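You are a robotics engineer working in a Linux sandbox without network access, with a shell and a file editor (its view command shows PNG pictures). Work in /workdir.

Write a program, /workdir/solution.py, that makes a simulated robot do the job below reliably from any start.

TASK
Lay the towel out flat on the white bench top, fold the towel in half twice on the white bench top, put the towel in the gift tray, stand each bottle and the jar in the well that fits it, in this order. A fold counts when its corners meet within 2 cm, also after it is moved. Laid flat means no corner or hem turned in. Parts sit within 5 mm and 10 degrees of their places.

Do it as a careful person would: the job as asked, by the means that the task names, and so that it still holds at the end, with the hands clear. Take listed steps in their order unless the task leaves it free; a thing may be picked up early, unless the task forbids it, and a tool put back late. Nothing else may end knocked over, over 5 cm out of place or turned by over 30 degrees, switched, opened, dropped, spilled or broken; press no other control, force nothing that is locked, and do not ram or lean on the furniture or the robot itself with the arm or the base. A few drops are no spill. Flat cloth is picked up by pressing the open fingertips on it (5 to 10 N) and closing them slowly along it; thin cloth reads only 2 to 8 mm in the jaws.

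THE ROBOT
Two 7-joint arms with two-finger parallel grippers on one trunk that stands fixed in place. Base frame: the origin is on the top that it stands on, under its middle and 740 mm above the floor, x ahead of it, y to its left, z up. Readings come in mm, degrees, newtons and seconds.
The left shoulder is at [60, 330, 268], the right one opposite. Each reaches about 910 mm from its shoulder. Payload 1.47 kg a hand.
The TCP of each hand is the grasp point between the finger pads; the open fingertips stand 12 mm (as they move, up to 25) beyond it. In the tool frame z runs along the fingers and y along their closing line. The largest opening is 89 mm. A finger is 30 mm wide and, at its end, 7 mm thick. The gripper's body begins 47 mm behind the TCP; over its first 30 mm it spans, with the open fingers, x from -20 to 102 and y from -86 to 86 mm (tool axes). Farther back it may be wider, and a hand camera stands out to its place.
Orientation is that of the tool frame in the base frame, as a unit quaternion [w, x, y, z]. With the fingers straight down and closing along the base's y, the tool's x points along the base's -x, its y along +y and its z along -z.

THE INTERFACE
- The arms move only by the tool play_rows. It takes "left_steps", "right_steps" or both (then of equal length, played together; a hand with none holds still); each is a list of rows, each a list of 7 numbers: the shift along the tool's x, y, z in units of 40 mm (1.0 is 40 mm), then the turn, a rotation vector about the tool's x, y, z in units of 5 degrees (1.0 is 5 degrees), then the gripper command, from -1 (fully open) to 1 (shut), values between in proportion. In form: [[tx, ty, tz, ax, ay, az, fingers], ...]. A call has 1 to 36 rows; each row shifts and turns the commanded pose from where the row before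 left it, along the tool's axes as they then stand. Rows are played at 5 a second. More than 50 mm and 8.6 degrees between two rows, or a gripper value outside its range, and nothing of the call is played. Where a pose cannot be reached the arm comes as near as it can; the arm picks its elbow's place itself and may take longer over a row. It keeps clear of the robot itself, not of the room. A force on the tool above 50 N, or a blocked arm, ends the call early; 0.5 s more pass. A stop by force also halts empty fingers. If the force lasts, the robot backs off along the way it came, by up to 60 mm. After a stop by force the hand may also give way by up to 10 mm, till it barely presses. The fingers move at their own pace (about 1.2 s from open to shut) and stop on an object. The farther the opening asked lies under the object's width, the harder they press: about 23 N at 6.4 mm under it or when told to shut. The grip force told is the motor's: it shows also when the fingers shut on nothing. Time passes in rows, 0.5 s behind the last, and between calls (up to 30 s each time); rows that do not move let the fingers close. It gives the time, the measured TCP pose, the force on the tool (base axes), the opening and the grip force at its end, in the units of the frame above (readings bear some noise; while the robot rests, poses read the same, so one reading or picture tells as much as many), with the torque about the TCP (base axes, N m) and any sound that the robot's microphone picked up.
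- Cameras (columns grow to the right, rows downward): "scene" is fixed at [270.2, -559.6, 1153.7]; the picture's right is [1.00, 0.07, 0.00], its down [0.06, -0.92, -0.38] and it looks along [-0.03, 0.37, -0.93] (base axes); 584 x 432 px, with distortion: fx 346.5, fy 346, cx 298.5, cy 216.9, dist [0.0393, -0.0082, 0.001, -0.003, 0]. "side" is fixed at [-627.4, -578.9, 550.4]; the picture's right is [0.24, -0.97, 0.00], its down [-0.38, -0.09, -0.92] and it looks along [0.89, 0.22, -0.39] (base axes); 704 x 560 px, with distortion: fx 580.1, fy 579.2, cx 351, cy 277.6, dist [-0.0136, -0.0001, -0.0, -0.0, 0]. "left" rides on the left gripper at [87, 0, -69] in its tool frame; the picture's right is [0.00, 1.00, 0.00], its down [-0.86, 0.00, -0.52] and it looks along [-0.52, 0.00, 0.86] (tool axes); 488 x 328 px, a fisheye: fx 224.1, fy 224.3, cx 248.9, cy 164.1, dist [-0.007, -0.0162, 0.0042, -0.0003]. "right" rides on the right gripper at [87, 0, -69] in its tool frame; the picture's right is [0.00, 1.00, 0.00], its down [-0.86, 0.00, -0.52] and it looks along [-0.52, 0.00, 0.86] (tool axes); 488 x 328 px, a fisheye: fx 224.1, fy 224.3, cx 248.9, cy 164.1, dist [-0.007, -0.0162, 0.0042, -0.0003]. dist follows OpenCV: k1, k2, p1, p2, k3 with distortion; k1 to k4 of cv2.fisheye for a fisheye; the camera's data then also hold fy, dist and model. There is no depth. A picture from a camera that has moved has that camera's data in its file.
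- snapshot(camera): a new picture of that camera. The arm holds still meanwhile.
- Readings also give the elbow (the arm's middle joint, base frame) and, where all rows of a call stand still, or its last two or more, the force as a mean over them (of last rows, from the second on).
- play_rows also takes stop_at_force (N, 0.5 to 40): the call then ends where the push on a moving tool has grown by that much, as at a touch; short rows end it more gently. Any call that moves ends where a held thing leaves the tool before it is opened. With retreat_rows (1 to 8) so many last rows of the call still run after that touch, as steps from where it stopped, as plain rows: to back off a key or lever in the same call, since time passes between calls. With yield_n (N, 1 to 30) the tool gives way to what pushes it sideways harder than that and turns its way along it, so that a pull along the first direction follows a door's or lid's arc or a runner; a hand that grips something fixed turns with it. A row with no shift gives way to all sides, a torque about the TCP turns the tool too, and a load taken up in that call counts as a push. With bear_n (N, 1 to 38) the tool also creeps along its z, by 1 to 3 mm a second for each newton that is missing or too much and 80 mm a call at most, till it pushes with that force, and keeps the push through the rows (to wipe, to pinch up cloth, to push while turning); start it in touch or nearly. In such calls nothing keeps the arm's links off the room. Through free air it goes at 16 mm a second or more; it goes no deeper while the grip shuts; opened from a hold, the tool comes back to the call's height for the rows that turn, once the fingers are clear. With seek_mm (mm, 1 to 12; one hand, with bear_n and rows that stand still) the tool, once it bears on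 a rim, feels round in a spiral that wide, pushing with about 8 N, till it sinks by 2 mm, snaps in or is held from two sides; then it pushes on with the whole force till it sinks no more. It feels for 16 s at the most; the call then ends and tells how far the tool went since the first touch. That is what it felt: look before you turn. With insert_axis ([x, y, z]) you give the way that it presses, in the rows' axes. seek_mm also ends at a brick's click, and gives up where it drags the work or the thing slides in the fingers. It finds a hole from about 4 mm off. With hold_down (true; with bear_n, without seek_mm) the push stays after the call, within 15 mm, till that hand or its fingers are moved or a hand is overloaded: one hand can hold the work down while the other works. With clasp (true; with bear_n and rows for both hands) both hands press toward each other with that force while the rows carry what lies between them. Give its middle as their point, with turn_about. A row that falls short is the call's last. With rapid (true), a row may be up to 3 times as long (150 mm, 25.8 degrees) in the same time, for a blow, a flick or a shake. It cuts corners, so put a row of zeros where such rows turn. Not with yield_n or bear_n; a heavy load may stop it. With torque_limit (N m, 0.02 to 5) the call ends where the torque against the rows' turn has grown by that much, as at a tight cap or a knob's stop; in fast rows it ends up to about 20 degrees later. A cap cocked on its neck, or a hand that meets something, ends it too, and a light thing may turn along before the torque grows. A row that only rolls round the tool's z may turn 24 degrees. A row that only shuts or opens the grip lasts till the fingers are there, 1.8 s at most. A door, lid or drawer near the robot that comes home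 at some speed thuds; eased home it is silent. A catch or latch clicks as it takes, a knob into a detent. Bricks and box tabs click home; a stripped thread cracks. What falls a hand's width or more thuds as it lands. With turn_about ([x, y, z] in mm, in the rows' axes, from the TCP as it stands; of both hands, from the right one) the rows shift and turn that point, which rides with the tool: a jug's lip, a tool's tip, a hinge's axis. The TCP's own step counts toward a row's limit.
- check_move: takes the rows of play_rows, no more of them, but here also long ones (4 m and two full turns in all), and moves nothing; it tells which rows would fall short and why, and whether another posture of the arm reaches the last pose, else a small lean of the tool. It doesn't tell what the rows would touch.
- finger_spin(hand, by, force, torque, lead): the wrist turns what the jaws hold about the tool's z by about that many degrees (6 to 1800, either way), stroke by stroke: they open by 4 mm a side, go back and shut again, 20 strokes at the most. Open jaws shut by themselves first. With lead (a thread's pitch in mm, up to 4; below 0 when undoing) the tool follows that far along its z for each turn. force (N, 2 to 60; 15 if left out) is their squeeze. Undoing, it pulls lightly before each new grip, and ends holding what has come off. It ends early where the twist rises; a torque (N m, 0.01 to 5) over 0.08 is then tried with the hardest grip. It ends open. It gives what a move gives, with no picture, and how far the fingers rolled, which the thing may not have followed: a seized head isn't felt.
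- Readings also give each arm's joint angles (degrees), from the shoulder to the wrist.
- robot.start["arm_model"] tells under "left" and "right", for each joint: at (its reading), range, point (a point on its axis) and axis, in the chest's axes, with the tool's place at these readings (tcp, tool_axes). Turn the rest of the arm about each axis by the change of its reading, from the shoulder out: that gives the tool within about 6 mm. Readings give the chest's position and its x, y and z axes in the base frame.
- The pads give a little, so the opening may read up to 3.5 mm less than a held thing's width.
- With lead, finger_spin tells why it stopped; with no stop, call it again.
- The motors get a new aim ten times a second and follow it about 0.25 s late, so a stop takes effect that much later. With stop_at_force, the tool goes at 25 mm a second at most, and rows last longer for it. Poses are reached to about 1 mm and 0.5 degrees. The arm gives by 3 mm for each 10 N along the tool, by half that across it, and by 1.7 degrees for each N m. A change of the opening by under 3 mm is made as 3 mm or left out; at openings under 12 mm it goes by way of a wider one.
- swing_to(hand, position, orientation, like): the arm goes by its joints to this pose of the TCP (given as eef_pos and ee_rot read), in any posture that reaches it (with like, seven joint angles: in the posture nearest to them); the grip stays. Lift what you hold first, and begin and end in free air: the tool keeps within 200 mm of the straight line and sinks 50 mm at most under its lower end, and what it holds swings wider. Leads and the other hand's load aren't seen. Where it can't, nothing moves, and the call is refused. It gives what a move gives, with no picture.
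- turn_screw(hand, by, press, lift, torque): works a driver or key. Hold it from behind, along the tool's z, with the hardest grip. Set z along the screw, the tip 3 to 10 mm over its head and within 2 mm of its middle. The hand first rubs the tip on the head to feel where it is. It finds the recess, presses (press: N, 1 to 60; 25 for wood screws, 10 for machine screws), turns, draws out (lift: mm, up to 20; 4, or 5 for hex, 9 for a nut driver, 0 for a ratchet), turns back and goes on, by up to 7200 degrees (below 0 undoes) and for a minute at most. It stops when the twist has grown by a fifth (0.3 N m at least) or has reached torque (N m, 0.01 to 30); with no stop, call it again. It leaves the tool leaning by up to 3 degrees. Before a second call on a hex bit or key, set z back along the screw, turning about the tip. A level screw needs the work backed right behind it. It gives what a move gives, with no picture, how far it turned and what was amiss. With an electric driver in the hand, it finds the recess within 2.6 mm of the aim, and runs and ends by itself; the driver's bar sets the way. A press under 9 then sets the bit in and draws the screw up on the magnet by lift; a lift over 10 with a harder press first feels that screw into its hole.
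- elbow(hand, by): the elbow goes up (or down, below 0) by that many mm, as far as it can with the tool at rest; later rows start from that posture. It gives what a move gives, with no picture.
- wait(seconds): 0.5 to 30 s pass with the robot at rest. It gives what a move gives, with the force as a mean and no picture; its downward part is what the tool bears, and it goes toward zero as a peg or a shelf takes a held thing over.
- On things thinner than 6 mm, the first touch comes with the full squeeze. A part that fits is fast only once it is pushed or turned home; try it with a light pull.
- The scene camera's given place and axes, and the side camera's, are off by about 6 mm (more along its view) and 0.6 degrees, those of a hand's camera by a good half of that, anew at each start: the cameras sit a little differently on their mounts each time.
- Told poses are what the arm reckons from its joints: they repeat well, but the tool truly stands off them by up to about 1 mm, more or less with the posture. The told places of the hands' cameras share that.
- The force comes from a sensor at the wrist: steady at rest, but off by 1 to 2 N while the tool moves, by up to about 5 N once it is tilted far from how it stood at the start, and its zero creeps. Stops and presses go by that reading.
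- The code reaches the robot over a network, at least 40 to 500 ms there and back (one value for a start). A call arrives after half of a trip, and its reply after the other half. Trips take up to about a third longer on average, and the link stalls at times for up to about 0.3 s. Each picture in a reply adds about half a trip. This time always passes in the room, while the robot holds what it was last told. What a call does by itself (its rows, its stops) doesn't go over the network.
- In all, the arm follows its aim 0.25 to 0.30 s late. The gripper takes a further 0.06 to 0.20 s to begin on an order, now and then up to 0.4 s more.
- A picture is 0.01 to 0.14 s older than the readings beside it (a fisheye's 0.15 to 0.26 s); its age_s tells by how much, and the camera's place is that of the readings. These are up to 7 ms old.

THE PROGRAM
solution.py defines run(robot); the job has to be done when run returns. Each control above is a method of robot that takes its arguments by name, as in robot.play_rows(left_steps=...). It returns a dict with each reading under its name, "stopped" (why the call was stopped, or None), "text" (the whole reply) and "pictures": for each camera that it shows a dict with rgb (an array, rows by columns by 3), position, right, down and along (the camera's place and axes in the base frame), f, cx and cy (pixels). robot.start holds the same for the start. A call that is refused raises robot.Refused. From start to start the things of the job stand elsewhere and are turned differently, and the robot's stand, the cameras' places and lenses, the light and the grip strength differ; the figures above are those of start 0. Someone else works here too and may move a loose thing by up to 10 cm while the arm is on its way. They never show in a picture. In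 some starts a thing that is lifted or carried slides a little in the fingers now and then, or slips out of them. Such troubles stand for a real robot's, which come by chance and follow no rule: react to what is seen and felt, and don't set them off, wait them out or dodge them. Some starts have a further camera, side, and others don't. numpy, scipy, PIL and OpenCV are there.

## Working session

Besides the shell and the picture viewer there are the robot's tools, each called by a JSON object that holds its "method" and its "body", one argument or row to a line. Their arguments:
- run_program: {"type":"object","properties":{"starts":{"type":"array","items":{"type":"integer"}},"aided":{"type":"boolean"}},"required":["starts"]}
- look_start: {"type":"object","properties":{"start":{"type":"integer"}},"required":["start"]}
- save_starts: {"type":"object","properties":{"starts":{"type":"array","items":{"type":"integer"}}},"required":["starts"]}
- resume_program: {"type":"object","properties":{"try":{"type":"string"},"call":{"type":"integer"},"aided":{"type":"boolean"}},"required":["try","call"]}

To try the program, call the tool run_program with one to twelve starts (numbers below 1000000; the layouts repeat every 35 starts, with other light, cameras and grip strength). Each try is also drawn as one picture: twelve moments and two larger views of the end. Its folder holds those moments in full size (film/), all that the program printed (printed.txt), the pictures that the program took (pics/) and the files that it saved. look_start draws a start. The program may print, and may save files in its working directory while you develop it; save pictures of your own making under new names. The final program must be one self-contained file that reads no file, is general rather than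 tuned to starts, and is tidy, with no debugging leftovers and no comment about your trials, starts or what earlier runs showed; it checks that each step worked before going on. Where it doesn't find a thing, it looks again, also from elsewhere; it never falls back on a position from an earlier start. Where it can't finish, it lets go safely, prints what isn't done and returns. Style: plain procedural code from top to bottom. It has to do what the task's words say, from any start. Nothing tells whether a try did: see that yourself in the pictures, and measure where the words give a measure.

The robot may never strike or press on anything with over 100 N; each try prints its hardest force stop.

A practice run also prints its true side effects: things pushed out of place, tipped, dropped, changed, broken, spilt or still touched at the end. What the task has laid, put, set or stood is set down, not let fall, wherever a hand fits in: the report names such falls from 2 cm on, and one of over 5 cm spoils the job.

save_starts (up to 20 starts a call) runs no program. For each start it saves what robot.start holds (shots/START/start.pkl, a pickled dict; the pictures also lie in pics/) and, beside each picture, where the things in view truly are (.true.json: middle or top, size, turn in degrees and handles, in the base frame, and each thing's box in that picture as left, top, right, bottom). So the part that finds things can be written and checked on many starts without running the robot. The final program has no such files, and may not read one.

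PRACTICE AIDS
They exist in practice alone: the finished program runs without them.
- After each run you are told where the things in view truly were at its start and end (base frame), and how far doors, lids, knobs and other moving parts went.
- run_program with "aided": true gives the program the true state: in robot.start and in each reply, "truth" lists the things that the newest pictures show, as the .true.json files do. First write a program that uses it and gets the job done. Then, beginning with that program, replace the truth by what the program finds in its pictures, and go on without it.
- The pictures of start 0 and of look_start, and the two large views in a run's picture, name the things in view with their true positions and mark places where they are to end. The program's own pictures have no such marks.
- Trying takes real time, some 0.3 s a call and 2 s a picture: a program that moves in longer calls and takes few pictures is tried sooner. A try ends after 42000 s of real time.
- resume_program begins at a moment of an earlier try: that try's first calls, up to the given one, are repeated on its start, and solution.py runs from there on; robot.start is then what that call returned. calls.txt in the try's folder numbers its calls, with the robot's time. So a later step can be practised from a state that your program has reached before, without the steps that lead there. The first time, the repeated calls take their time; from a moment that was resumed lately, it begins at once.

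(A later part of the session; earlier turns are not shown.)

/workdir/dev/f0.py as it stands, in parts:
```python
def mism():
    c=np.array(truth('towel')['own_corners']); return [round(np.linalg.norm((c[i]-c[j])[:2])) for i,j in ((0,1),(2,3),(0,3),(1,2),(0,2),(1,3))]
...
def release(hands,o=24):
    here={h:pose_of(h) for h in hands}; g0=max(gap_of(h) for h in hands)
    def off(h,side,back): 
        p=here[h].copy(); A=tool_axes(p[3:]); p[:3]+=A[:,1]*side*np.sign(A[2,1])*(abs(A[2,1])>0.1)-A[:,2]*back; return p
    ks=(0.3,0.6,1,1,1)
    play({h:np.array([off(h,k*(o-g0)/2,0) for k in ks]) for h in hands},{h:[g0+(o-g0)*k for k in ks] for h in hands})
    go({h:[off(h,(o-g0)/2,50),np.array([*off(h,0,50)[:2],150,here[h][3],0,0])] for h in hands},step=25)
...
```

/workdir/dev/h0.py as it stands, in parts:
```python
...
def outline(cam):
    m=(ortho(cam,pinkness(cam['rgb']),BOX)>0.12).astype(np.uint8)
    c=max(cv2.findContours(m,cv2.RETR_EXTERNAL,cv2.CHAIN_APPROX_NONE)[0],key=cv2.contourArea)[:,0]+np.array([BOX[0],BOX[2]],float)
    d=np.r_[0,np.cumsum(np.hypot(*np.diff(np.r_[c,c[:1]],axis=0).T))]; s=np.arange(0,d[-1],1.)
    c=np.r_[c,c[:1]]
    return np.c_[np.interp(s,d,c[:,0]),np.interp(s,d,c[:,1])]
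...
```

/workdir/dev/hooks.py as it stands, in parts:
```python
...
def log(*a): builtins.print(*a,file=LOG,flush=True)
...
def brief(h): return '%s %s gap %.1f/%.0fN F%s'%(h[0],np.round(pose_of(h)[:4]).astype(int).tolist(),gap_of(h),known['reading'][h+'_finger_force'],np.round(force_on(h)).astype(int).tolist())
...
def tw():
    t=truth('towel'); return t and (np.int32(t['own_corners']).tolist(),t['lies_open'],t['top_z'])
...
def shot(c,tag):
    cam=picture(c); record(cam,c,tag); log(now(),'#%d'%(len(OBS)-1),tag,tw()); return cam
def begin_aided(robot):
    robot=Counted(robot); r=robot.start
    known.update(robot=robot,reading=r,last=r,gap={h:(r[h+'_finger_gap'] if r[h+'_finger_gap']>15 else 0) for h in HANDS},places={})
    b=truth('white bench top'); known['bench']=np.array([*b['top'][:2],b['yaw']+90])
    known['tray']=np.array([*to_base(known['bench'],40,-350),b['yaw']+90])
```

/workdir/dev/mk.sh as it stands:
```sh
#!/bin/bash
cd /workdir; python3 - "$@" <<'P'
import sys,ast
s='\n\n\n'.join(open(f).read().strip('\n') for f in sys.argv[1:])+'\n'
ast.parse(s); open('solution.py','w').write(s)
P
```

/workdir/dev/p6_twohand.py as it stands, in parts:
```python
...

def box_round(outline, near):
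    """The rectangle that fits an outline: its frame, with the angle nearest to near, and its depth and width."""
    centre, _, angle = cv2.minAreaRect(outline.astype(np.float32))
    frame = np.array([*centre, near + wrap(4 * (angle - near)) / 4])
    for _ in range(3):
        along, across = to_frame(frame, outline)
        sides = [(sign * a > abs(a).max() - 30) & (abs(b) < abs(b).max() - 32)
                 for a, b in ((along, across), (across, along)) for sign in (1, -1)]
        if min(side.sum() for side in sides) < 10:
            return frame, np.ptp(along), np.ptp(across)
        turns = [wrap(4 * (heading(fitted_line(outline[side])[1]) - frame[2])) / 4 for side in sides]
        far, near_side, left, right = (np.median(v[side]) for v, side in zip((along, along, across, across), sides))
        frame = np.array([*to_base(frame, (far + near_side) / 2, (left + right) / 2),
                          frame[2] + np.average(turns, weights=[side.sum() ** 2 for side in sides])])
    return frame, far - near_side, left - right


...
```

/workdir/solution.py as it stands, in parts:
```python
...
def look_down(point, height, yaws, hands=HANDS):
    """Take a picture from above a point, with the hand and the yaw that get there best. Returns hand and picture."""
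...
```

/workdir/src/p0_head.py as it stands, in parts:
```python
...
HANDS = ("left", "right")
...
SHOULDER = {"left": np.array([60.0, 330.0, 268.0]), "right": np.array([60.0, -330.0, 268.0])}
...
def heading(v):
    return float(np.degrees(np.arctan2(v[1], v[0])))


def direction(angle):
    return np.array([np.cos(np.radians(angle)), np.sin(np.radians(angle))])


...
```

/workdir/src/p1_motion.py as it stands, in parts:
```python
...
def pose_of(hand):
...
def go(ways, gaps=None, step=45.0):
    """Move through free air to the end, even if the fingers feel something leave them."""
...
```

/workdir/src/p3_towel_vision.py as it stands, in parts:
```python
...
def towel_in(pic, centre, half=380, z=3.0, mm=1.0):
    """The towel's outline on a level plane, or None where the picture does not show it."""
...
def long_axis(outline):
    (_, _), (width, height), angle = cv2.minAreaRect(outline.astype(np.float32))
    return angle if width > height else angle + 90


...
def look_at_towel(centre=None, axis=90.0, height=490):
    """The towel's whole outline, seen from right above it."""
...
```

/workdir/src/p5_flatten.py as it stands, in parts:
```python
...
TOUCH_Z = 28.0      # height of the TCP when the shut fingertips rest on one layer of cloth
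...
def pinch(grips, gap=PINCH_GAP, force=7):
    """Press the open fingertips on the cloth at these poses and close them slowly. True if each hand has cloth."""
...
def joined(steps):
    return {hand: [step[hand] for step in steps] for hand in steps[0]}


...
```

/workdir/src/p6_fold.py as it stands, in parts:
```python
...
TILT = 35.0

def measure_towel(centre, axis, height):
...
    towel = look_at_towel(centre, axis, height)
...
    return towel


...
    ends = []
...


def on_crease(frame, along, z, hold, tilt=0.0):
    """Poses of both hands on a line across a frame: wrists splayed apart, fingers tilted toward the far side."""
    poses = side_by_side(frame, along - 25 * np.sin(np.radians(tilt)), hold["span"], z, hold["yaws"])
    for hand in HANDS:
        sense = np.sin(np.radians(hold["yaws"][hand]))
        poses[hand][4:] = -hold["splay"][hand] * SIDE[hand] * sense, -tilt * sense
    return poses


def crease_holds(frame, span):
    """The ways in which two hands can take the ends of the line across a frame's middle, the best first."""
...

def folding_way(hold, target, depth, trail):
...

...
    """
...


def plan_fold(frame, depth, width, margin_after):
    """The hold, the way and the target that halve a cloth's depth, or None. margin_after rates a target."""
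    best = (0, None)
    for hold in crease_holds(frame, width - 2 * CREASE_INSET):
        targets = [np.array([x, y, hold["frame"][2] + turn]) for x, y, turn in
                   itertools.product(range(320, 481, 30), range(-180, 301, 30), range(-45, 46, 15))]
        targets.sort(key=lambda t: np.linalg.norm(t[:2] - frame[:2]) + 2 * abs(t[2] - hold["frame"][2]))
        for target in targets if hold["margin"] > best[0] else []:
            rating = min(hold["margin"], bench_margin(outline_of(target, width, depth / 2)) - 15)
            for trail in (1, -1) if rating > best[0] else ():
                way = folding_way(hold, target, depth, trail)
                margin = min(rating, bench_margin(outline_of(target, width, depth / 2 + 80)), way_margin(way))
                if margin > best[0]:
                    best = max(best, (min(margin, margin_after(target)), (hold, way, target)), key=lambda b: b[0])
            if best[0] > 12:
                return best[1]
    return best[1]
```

{"method": "resume_program", "body": {
  "try": "015_start27",
  "call": 62,
  "aided": true
}}

```text
start 27: the program ran to its end; ended at 204 s after 18 calls; force stops 0; side effects: none; picture: runs/021_start27/film.png
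truly, at the start (base frame, mm): towel middle [295.0, -22.0, 19.0], its own corners [[291.0, -91.0, 3.0], [386.0, -9.0, 3.0], [184.0, 122.0, 3.0], [232.0, -136.0, 14.0]], 36% lying open; white bench top top [320.0, -250.0, 0.0], turned -90.0 degrees; tray top [328.0, -600.0, 5.0], turned -90.0 degrees; round conditioner bottle middle [305.0, -801.0, 44.0], turned -13.0 degrees; small shampoo bottle middle [417.0, -817.0, 51.0], turned -90.0 degrees; small mask jar middle [84.0, -781.0, 23.0], turned -1.0 degrees
truly, at the end (base frame, mm): towel middle [386.0, -112.0, 12.0], its own corners [[465.0, -11.0, 4.0], [448.0, 1.0, 5.0], [441.0, -9.0, 3.0], [452.0, -49.0, 3.0]], 28% lying open; white bench top top [320.0, -250.0, 0.0], turned -90.0 degrees; tray top [328.0, -600.0, 5.0], turned -90.0 degrees; round conditioner bottle middle [305.0, -801.0, 44.0], turned -13.0 degrees; small shampoo bottle middle [417.0, -817.0, 51.0], turned -90.0 degrees; small mask jar middle [84.0, -781.0, 23.0], turned -1.0 degrees
```

```bash
cd /workdir; cat runs/021_*/log.txt | cut -c1-250; R=180 python3 tools/obsview.py view/a.png 6 270 all runs/021_start27
```

```text
[c5 183s]  pinch True r [397, -5, 52, -2] gap 10.1/23N F[0, 0, 0]
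[c6 183s] #0 h ([[460, 191, 6], [453, 188, 3], [436, -199, 4], [449, -194, 12]], 0.46, 50.0)
[c8 188s] #1 h ([[475, 87, 62], [452, 78, 51], [443, 69, 51], [452, 63, 66]], 0.08, 275.0)
[c10 191s] #2 h ([[471, 71, 3], [451, 77, 3], [443, 64, 3], [448, 17, 3]], 0.16, 159.0)
[c12 194s] #3 h ([[466, 37, 3], [449, 45, 4], [442, 32, 3], [454, -7, 3]], 0.26, 54.0)
[c14 196s] #4 h ([[465, -11, 5], [448, 1, 5], [441, -9, 3], [452, -49, 3]], 0.27, 36.0)
r [389, -224, 35, -2] gap 9.1/22N F[0, -1, 0]
[c18 203s] #5 look area 0.29 True ([[465, -11, 4], [448, 1, 5], [441, -9, 3], [452, -49, 3]], 0.28, 36.0)
[21, 41, 40, 12, 24, 50] (array([ 388. , -112.4,   85.4]), np.float64(233.65339908441229), np.float64(146.30626697791777))
```

View /workdir/view/a.png

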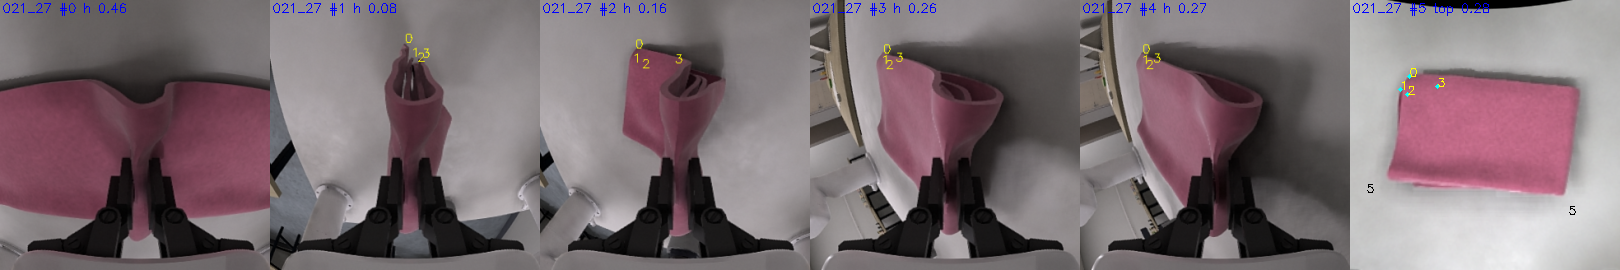

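```bash
cd /workdir
python3 - <<'E'
s=open('src/p6_fold.py').read()
a=s.index('def box_round'); b=s.index('def on_crease')
s=s[:a]+'''def measure_towel(centre, axis, height):
    """The towel's outline from two opposite views, which cancels the camera's offset on its mount."""
    towel = look_at_towel(centre, axis, height)
    yaws = [pose_of(towel["hand"])[3] + 180 + turn for turn in (0, 20, -20)]
    pic = look_down(towel["centre"], towel["picture"]["position"][2], yaws, [towel["hand"]])[1]
    other = towel_in(pic, towel["centre"])
    if other is not None and other["whole"] and np.linalg.norm(other["centre"] - towel["centre"]) < 25:
        shift = (other["centre"] - towel["centre"]) / 2
        towel.update(outline=towel["outline"] + shift, centre=towel["centre"] + shift)
    return towel


def middle_line(outline, axis):
    """The frame and the length of the line that halves a four-cornered outline across this axis."""
    ends = []
    for side in (90, -90):
        corners = [outline[(outline @ (direction(axis) * sense + direction(axis + side))).argmax()] for sense in (1, -1)]
        ends.append(outline[np.linalg.norm(outline - np.mean(corners, axis=0), axis=1).argmin()])
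    return np.array([*np.mean(ends, axis=0), heading(ends[0] - ends[1]) - 90]), np.linalg.norm(ends[0] - ends[1])


'''+s[b:]
a=s.index('def folding_way'); b=s.index('def plan_fold')
s=s[:a]+'''def folding_way(hold, target, depth, trail):
    """Lift the crease until both halves hang, carry it to the target and lay the halves down together.

    The hems first sweep the bench almost level, which turns them all the same way.
    """
    half = depth / 2
    steps = ((half + 50, half + 24, 0), (half - 30, half - 14, 0), (25, 48, TILT), (0, TOUCH_Z + 7, TILT))
    down = [on_crease(target, trail * (back + 20 - half / 2), z, hold, trail * tilt) for back, z, tilt in steps]
    return joined([on_crease(hold["frame"], 0, half + 35, hold), *down])


'''+s[b:]
open('src/p6_fold.py','w').write(s)
E
cat >> dev/f0.py <<'E'
def fold2h(t,axis,depth,gap,after,opening):
    F,w=middle_line(t['outline'],axis); hold,way,target=plan_fold(F,depth,w,after); log(F,w,hold,target)
    pinch(on_crease(hold['frame'],0,34,hold),gap); log(tw())
    go({h:way[h][:1]+way[h][1:2]*5 for h in HANDS},step=25); shot('left','h')
    go({h:way[h][2:3] for h in HANDS},step=20); shot('left','h')
    go({h:way[h][3:] for h in HANDS},step=20); shot('left','h'); log(*[brief(h) for h in HANDS])
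    release(HANDS,opening)
    return target
E
cat > dev/e9.py <<'E'
def run(robot):
    begin_aided(robot)
    t=look_at_towel(np.array([446.,0]),90,490)
    T=fold2h(t,long_axis(t['outline']),437,50,lambda t: crease_holds(t+[0,0,90],178)[0]['margin'],24)
    t=measure_towel(T[:2],T[2]+90,400); log(mism())
    T=fold2h(t,long_axis(t['outline']),272,54,lambda t: 650-np.linalg.norm(t[:2]-SHOULDER['right'][:2]),30)
    t=look_at_towel(T[:2],T[2]+90,350); log(mism(),cv2.minAreaRect(t['outline'].astype(np.float32)))
E
dev/mk.sh src/p*.py dev/hooks.py dev/f0.py dev/e9.py
```

```text
(no output)
```

{"method": "resume_program", "body": {
  "try": "012_start27",
  "call": 45,
  "aided": true
}}

```text
start 27: the program ran to its end; ended at 225 s after 41 calls; force stops 0; side effects: none; picture: runs/022_start27/film.png
truly, at the start (base frame, mm): towel middle [295.0, -22.0, 19.0], its own corners [[291.0, -91.0, 3.0], [386.0, -9.0, 3.0], [184.0, 122.0, 3.0], [232.0, -136.0, 14.0]], 36% lying open; white bench top top [320.0, -250.0, 0.0], turned -90.0 degrees; tray top [328.0, -600.0, 5.0], turned -90.0 degrees; round conditioner bottle middle [305.0, -801.0, 44.0], turned -13.0 degrees; small shampoo bottle middle [417.0, -817.0, 51.0], turned -90.0 degrees; small mask jar middle [84.0, -781.0, 23.0], turned -1.0 degrees
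truly, at the end (base frame, mm): towel middle [360.0, 9.0, 12.0], its own corners [[499.0, 12.0, 3.0], [247.0, 88.0, 3.0], [240.0, 74.0, 3.0], [485.0, 1.0, 3.0]], 29% lying open; white bench top top [320.0, -250.0, 0.0], turned -90.0 degrees; tray top [328.0, -600.0, 5.0], turned -90.0 degrees; round conditioner bottle middle [305.0, -801.0, 44.0], turned -13.0 degrees; small shampoo bottle middle [417.0, -817.0, 51.0], turned -90.0 degrees; small mask jar middle [84.0, -781.0, 23.0], turned -1.0 degrees
```

```bash
cd /workdir; cat runs/022_*/log.txt | cut -c1-270; R=180 python3 tools/obsview.py view/a.png 4 270 all runs/022_start27:1,2,3,4,5,6,7,8
```

```text
[c2 135s] #0 look area 0.97 True ([[587, 209, 3], [318, 218, 3], [314, -219, 3], [585, -214, 8]], 0.98, 9.0)
[440.   -3.4  88.6] 272.07817750570433 {'frame': array([440. ,  -3.4,  88.6]), 'span': np.float64(232.07817750570433), 'splay': {'left': 8, 'right': 4.0}, 'yaws': {'left': np.float64(-90.0), 'right': np.float64(-90.0)}, 'margin': np.float64(30.215591159641065)} [380.  -
[c7 156s]  pinch True l [325, 0, 51, -2] gap 4.4/25N F[0, 0, 0] r [556, -6, 49, -2] gap 4.8/16N F[0, 0, 0]
([[585, 192, 3], [309, 198, 3], [309, -198, 3], [583, -198, 8]], 0.93, 39.0)
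[c9 162s] #1 h ([[411, -282, 17], [190, -123, 14], [168, -158, 15], [402, -296, 19]], 0.07, 233.0)
[c11 164s] #2 h ([[422, -263, 4], [186, -118, 3], [180, -135, 3], [413, -276, 9]], 0.2, 195.0)
[c13 168s] #3 h ([[443, -224, 5], [208, -76, 3], [205, -86, 6], [438, -229, 14]], 0.51, 27.0)
l [336, 88, 36, -32] gap 4.4/25N F[0, 0, 1] r [533, -33, 35, -32] gap 4.8/16N F[1, 0, 1]
   SHORT [c15 170s] right hand out of reach, approached as far as the arm can: row 3 (row 3: the arm is stretched; short by 6.0 mm and 0.0 degrees)
   SHORT [c16 172s] right hand out of reach, approached as far as the arm can: row 1 (row 1: the arm is stretched; short by 11.0 mm and 0.0 degrees)
   SHORT [c18 173s] right hand out of reach, approached as far as the arm can: row 1 (row 1: the arm is stretched; short by 21.0 mm and 0.0 degrees)
   SHORT [c20 175s] right hand out of reach, approached as far as the arm can: row 1 (row 1: the arm is stretched; short by 19.0 mm and 0.0 degrees)
   SHORT [c22 176s] right hand out of reach, approached as far as the arm can: row 1 (row 1: the arm is stretched; short by 12.0 mm and 0.0 degrees)
[c23 178s] #4 look area 0.33 False ([[443, -224, 5], [208, -76, 3], [205, -86, 6], [438, -229, 14]], 0.51, 28.0)
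   SHORT [c24 178s] right hand out of reach, approached as far as the arm can: row 1 (row 1: the arm is stretched; short by 25.0 mm and 0.0 degrees)
[278, 273, 7, 10, 275, 276]
[330.8 -53.4  56. ] 183.67430509123278 {'frame': array([330.8, -53.4,  56. ]), 'span': np.float64(143.67430509123278), 'splay': {'left': 8, 'right': 4.0}, 'yaws': {'left': np.float64(-270.0), 'right': np.float64(-90.0)}, 'margin': np.float64(40.70330509421905)} [320.  3
[c31 204s]  pinch True l [271, -14, 54, -214] gap 12.0/20N F[0, 0, 0] r [389, -93, 52, -34] gap 11.2/24N F[0, 0, 0]
([[437, -217, 6], [218, -60, 3], [216, -64, 8], [430, -221, 14]], 0.4, 44.0)
[c33 208s] #5 h ([[503, 122, 24], [277, 177, 54], [274, 171, 62], [497, 103, 27]], 0.12, 151.0)
[c35 210s] #6 h ([[488, 75, 3], [255, 107, 14], [251, 98, 22], [482, 50, 3]], 0.14, 114.0)
[c37 213s] #7 h ([[497, 12, 3], [246, 86, 3], [239, 72, 3], [483, 1, 3]], 0.27, 32.0)
l [232, -6, 36, -199] gap 11.6/20N F[2, 0, 1] r [368, -53, 36, -18] gap 10.8/23N F[-3, 1, 1]
[c41 224s] #8 look area 0.30 True ([[499, 12, 3], [247, 88, 3], [240, 74, 3], [485, 1, 3]], 0.29, 28.0)
[263, 256, 18, 16, 266, 253] ((361.3105773925781, 8.473915100097656), (135.11785888671875, 292.1039733886719), 73.14283752441406)
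```

View /workdir/view/a.png

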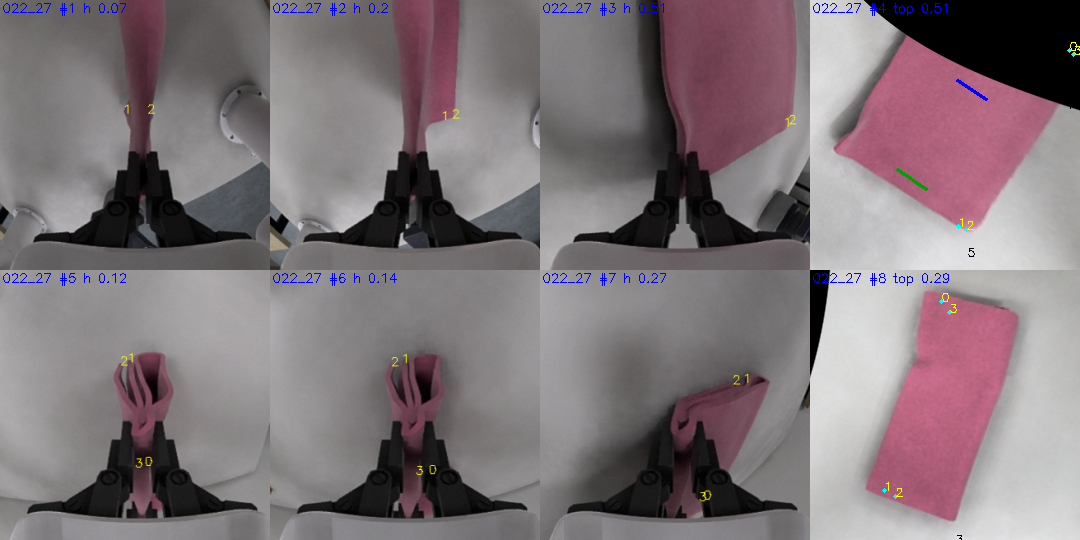

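```bash
cd /workdir; ls; ls src dev tools runs; wc -l src/*.py dev/*.py
```

```text
dev
pics
runs
shots
solution.py
src
start0
tools
view
dev:
e1.py
e2.py
e3.py
e4.py
e5.py
e6.py
e7.py
e8.py
e9.py
f0.py
h0.py
hooks.py
lib0.py
mk.sh
p6_twohand.py
vis0.py

runs:
003_start16
004_start16
004_start18
004_start27
004_start28
005_start16
005_start18
005_start27
006_start16
007_start16
008_start16
008_start18
008_start27
009_start16
010_start16
011_start16
012_start13
012_start18
012_start27
013_start27
014_start27
015_start27
016_start27
017_start18
018_start27
019_start27
020_start27
021_start27
022_start27

src:
p0_head.py
p1_motion.py
p2_vision.py
p3_towel_vision.py
p5_flatten.py
p6_fold.py

tools:
crop1.py
mont.py
obsview.py
off.py
summ.py
summ2.py
   64 src/p0_head.py
  210 src/p1_motion.py
   76 src/p2_vision.py
  132 src/p3_towel_vision.py
  291 src/p5_flatten.py
   79 src/p6_fold.py
   24 dev/e1.py
   39 dev/e2.py
   86 dev/e3.py
   22 dev/e4.py
   16 dev/e5.py
   11 dev/e6.py
    9 dev/e7.py
   16 dev/e8.py
    7 dev/e9.py
   40 dev/f0.py
   58 dev/h0.py
   50 dev/hooks.py
   81 dev/lib0.py
   82 dev/p6_twohand.py
   17 dev/vis0.py
 1410 total
```

```bash
cd /workdir; cat src/p0_head.py src/p1_motion.py
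```

```text
"""Lay a towel out flat, fold it twice, put it in the gift tray and stand two bottles and a jar in their wells.

Lengths are in mm and angles in degrees, in the base frame. A hand's pose is (x, y, z, yaw, pitch, roll): with pitch and
roll at zero the fingers point down and the tool's x, the side of its camera, points along yaw.
"""
import itertools

import cv2
import numpy as np
from scipy.spatial.transform import Rotation

HANDS = ("left", "right")
OTHER = {"left": "right", "right": "left"}
SIDE = {"left": 1, "right": -1}
SHOULDER = {"left": np.array([60.0, 330.0, 268.0]), "right": np.array([60.0, -330.0, 268.0])}
CAMERA_ON_TOOL = np.array([87.0, 0.0, -69.0])
WIDEST = 88.8
# Balls (x, y, z, radius in the tool frame) that enclose the fingers, the body, the wrist and the camera.
HAND_BALLS = np.array([[0, 22, 0, 24], [0, -22, 0, 24], [0, 42, -60, 40], [0, -42, -60, 40], [0, 0, -115, 56],
                       [0, 0, -175, 52], [0, 0, -245, 62], [87, 0, -69, 33], [62, 0, -112, 25]], float)

BENCH_SIZE = (800.0, 1280.0)
TRAY_SIZE = (350.0, 205.0)
TRAY_HEIGHT = 26.0
TOWEL_LONG, TOWEL_SHORT = 440.0, 272.0
TOWEL_DIAGONAL = float(np.hypot(TOWEL_LONG, TOWEL_SHORT))

# What the program knows so far: the robot, its newest readings, the openings asked for and the places found.
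known = {}


class Trouble(Exception):
    """A step that cannot be done."""


# ---------------------------------------------------------------- plane geometry

def wrap(angle):
    return (angle + 180) % 360 - 180


def unit(v):
    return v / (np.linalg.norm(v) + 1e-9)


def heading(v):
    return float(np.degrees(np.arctan2(v[1], v[0])))


def direction(angle):
    return np.array([np.cos(np.radians(angle)), np.sin(np.radians(angle))])


def to_base(frame, along, across):
    """A point given in a frame (x, y, angle), in the base frame."""
    return np.asarray(frame[:2]) + np.multiply.outer(along, direction(frame[2])) \
        + np.multiply.outer(across, direction(frame[2] + 90))


def to_frame(frame, points):
    d = np.asarray(points)[..., :2] - frame[:2]
    return d @ direction(frame[2]), d @ direction(frame[2] + 90)


# ---------------------------------------------------------------- moving the arms

def tool_axes(angles):
    yaw, pitch, roll = np.moveaxis(np.asarray(angles, float), -1, 0)
    return Rotation.from_euler("ZYX", np.stack([yaw, -pitch, roll + 180], -1), degrees=True).as_matrix()


def bearing(hand, point):
    return heading(np.asarray(point[:2]) - SHOULDER[hand][:2])


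def unwound(hand, point, yaw):
    """The value of this yaw that the wrist reaches without passing its end stop."""
    return bearing(hand, point) + wrap(yaw - bearing(hand, point))


def pose_of(hand):
    reading = known["reading"]
    w, x, y, z = reading[hand + "_ee_rot"]
    yaw, pitch, roll = Rotation.from_quat([x, y, z, w]).as_euler("ZYX", degrees=True)
    point = reading[hand + "_eef_pos"]
    by_joints = bearing(hand, point) + SIDE[hand] * reading[hand + "_joint angles"][6]
    return np.array([*point, by_joints + wrap(yaw - by_joints), -pitch, wrap(roll - 180)])


def gap_of(hand):
    return known["reading"][hand + "_finger_gap"]


def force_on(hand):
    reading = known["reading"]
    return np.array(reading.get(hand + "_mean force", reading[hand + "_contact_force"]))


def pose(point, z, yaw, pitch=0.0, roll=0.0):
    return np.array([point[0], point[1], z, yaw, pitch, roll], float)


def at_height(p, z):
    return np.array([p[0], p[1], z, *p[3:]])


def balls_at(poses):
    poses = np.atleast_2d(poses)
    return poses[:, None, :3] + np.einsum("nij,bj->nbi", tool_axes(poses[:, 3:]), HAND_BALLS[:, :3])


def arm_balls(hand, poses):
    """The centres of the hand's balls, followed by four along the forearm with the elbow up."""
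    balls = balls_at(poses)
    wrist = balls[:, 6] - SHOULDER[hand]
    outward = wrist * [1, 1, 0] / np.linalg.norm(wrist[:, :2], axis=1, keepdims=True)
    wrist = wrist - 76 * outward
    length = np.linalg.norm(wrist, axis=1, keepdims=True)
    rise = np.arcsin(wrist[:, 2:] / length) + np.arccos(np.clip((length - 34670 / length) / 595, -1, 1))
    elbow = 298 * (np.cos(rise) * outward + np.sin(rise) * [0, 0, 1])
    forearm = SHOULDER[hand] + elbow[:, None] + np.linspace(0, 1, 4)[:, None] * (wrist - elbow)[:, None]
    return np.concatenate([balls, forearm], axis=1)


def hand_clearance(left_poses, right_poses):
    radii = np.concatenate([HAND_BALLS[:, 3], np.full(4, 62.0)])
    apart = np.linalg.norm(arm_balls("left", left_poses)[:, :, None] - arm_balls("right", right_poses)[:, None], axis=-1)
    return (apart - radii[:, None] - radii).min()


def reach_margin(hand, poses):
    """How far these poses are inside the arm's reach and the wrist's range."""
    poses = np.atleast_2d(poses)
    fingers = tool_axes(poses[:, 3:])[:, :, 2]
    flange = poses[:, :3] - 246.6 * fingers - SHOULDER[hand]
    along = (flange * fingers).sum(1)
    wrist = np.hypot(along, np.linalg.norm(flange - along[:, None] * fingers, axis=1) - 76)
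    outward = np.degrees(np.arctan2(flange[:, 1], flange[:, 0]))
    return min((645 - wrist).min(), 3 * (wrist - 134).min(), (np.hypot(flange[:, 0], flange[:, 1]) - 140).min(),
               3 * (168 - abs(poses[:, 3] - outward)).min())


def room_margin(hand, poses):
    """How far the hand stays from the walls round the bench, the mast and the two arms' columns."""
    balls, radii = balls_at(poses), HAND_BALLS[:, 3]
    along, across = to_frame(known["bench"], balls)
    margin = (np.minimum(BENCH_SIZE[0] / 2 - along, BENCH_SIZE[1] / 2 + 150 - abs(across)) - radii).min()
    margin = min(margin, (np.hypot(balls[..., 0], balls[..., 1]) - 70 - radii).min())
    for arm in HANDS:
        thickness = np.where(balls[..., 2] < 130, 65, 75 if arm == hand else 115)
        margin = min(margin, (np.linalg.norm(balls[..., :2] - SHOULDER[arm][:2], axis=-1) - thickness - radii).min())
    return margin


def in_rows(ways, step=45.0, turn=8.0):
    """Cut each hand's list of poses into rows of limited length; the hands pass their poses together."""
    count = max(len(way) for way in ways.values())
    ways = {hand: list(way) + [way[-1]] * (count - len(way)) for hand, way in ways.items()}
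    rows = {hand: [] for hand in ways}
    for k in range(1, count):
        legs = {hand: way[k] - way[k - 1] for hand, way in ways.items()}
        n = max(int(np.ceil(max(np.linalg.norm(leg[:3]) / step, np.linalg.norm(leg[3:]) / turn, 1)))
                for leg in legs.values())
        for hand, leg in legs.items():
            rows[hand] += [ways[hand][k - 1] + leg * (i + 1) / n for i in range(n)]
    return {hand: np.array(r) for hand, r in rows.items()}


def with_start(start, ways):
    return {hand: [start[hand], *way] for hand, way in ways.items()}


def way_margin(ways):
    """The least margin along planned ways: to the limits of reach, to the room and between the hands."""
    rows = in_rows({hand: [way[0], *way] for hand, way in ways.items()}, 60, 15)
    margin = min(min(reach_margin(hand, r), room_margin(hand, r)) for hand, r in rows.items())
    return min(margin, hand_clearance(rows["left"], rows["right"]) - 15) if len(rows) == 2 else margin


def as_steps(hand, poses, gaps):
    poses = np.vstack([pose_of(hand), poses])
    axes = tool_axes(poses[:, 3:])
    shifts = np.einsum("nji,nj->ni", axes[:-1], np.diff(poses[:, :3], axis=0)) / 40
    turns = Rotation.from_matrix(axes[:-1].transpose(0, 2, 1) @ axes[1:]).as_rotvec(degrees=True) / 5
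    return np.column_stack([shifts, turns, np.clip(1 - 2 * np.asarray(gaps) / WIDEST, -1, 1)]).tolist()


def play(rows, gaps=None, **options):
    """Play up to 36 poses for each hand, with an opening for each. Returns why it stopped early, or None."""
    count = len(next(iter(rows.values())))
    left, right = (rows.get(hand, pose_of(hand)) for hand in HANDS)
    if hand_clearance(left, right) < min(5, hand_clearance(pose_of("left"), pose_of("right")) - 2):
        raise Trouble("the hands would meet")
    gaps = {hand: np.broadcast_to((gaps or {}).get(hand, known["gap"][hand]), count) for hand in rows}
    steps = {hand + "_steps": as_steps(hand, rows[hand], gaps[hand]) for hand in rows}
    known["reading"] = known["robot"].play_rows(**steps, **options)
    known["gap"].update({hand: g[-1] for hand, g in gaps.items()})
    return known["reading"]["stopped"]


def let_slip(stopped):
    return stopped is not None and "left the tool" in stopped


def move(ways, gaps=None, step=45.0, **options):
    """Move each hand in straight lines through its list of poses. Returns why it stopped early, or None."""
    rows = in_rows({hand: [pose_of(hand), *way] for hand, way in ways.items()}, step)
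    while len(next(iter(rows.values()))):
        stopped = play({hand: r[:36] for hand, r in rows.items()}, gaps, **options)
        if stopped:
            return stopped
        rows = {hand: r[36:] for hand, r in rows.items()}
    return None


def go(ways, gaps=None, step=45.0):
    """Move through free air to the end, even if the fingers feel something leave them."""
    stopped = move(ways, gaps, step)
    for _ in range(3):
        if let_slip(stopped):
            stopped = move({hand: rest_of(way, pose_of(hand)) for hand, way in ways.items()}, gaps, step)
    if stopped:
        raise Trouble("an arm was stopped: " + stopped)


def rest_of(way, now):
    """The poses of a way that still lie ahead."""
    for k in range(1, len(way)):
        a, b = way[k - 1][:3], way[k][:3]
        if np.linalg.norm(now[:3] - a) + np.linalg.norm(b - now[:3]) < np.linalg.norm(b - a) + 3:
            return way[k:]
    return way


def set_fingers(gaps, rows=3):
    play({hand: np.tile(pose_of(hand), (rows, 1)) for hand in gaps},
         {hand: np.linspace(known["gap"][hand], gap, rows + 1)[1:] for hand, gap in gaps.items()})


def way_between(hand, start, goal, height):
    """Up to a safe height, across, round the arm's own column if need be, and down to the goal."""
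    if np.allclose(start, goal, atol=3):
        return [goal]
    column = SHOULDER[hand][:2]
    first, last = at_height(start, max(start[2], height)), at_height(goal, max(goal[2], height))
    middle = (first + last) / 2
    least = min(300, (np.linalg.norm(first[:2] - column) + np.linalg.norm(last[:2] - column)) / 2 + 40)
    if np.linalg.norm(middle[:2] - column) < least - 45:
        middle[:2] = column + least * direction((bearing(hand, first) + bearing(hand, last)) / 2)
    return [first, middle, last, goal]


def parked(hand):
    """A pose as far out to the hand's own side as the walls allow."""
    poses = [pose(SHOULDER[hand][:2] + 290 * direction(a * SIDE[hand]), 380, 0) for a in (45, 30, 15, 0)]
    return next((p for p in poses if room_margin(hand, p) > 20), poses[-1])


def travel(goals, gaps=None, height=170.0):
    """Bring the hands to their goals, or else aside, over everything on the bench and clear of each other."""
    start = {hand: pose_of(hand) for hand in HANDS}
    end = {hand: goals.get(hand, parked(hand)) for hand in HANDS}
    stops = [dict(zip(HANDS, pair)) for pair in itertools.product(*((end[h], parked(h), start[h]) for h in HANDS))]
    needed = min(15, *(hand_clearance(stop["left"], stop["right"]) - 1 for stop in (start, end)))
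    best = (-np.inf, None)
    for between in itertools.chain(*(itertools.permutations(stops[1:-1], n) for n in range(3))):
        route = [start, *between, end]
        legs = [{hand: way_between(hand, a[hand], b[hand], height) for hand in HANDS} for a, b in zip(route, route[1:])]
        best = max(best, (min(hand_clearance(*in_rows(with_start(a, leg)).values()) for a, leg in zip(route, legs)), legs),
                   key=lambda entry: entry[0])
        if best[0] >= needed:
            break
    for leg in best[1]:
        go(leg, gaps)
```

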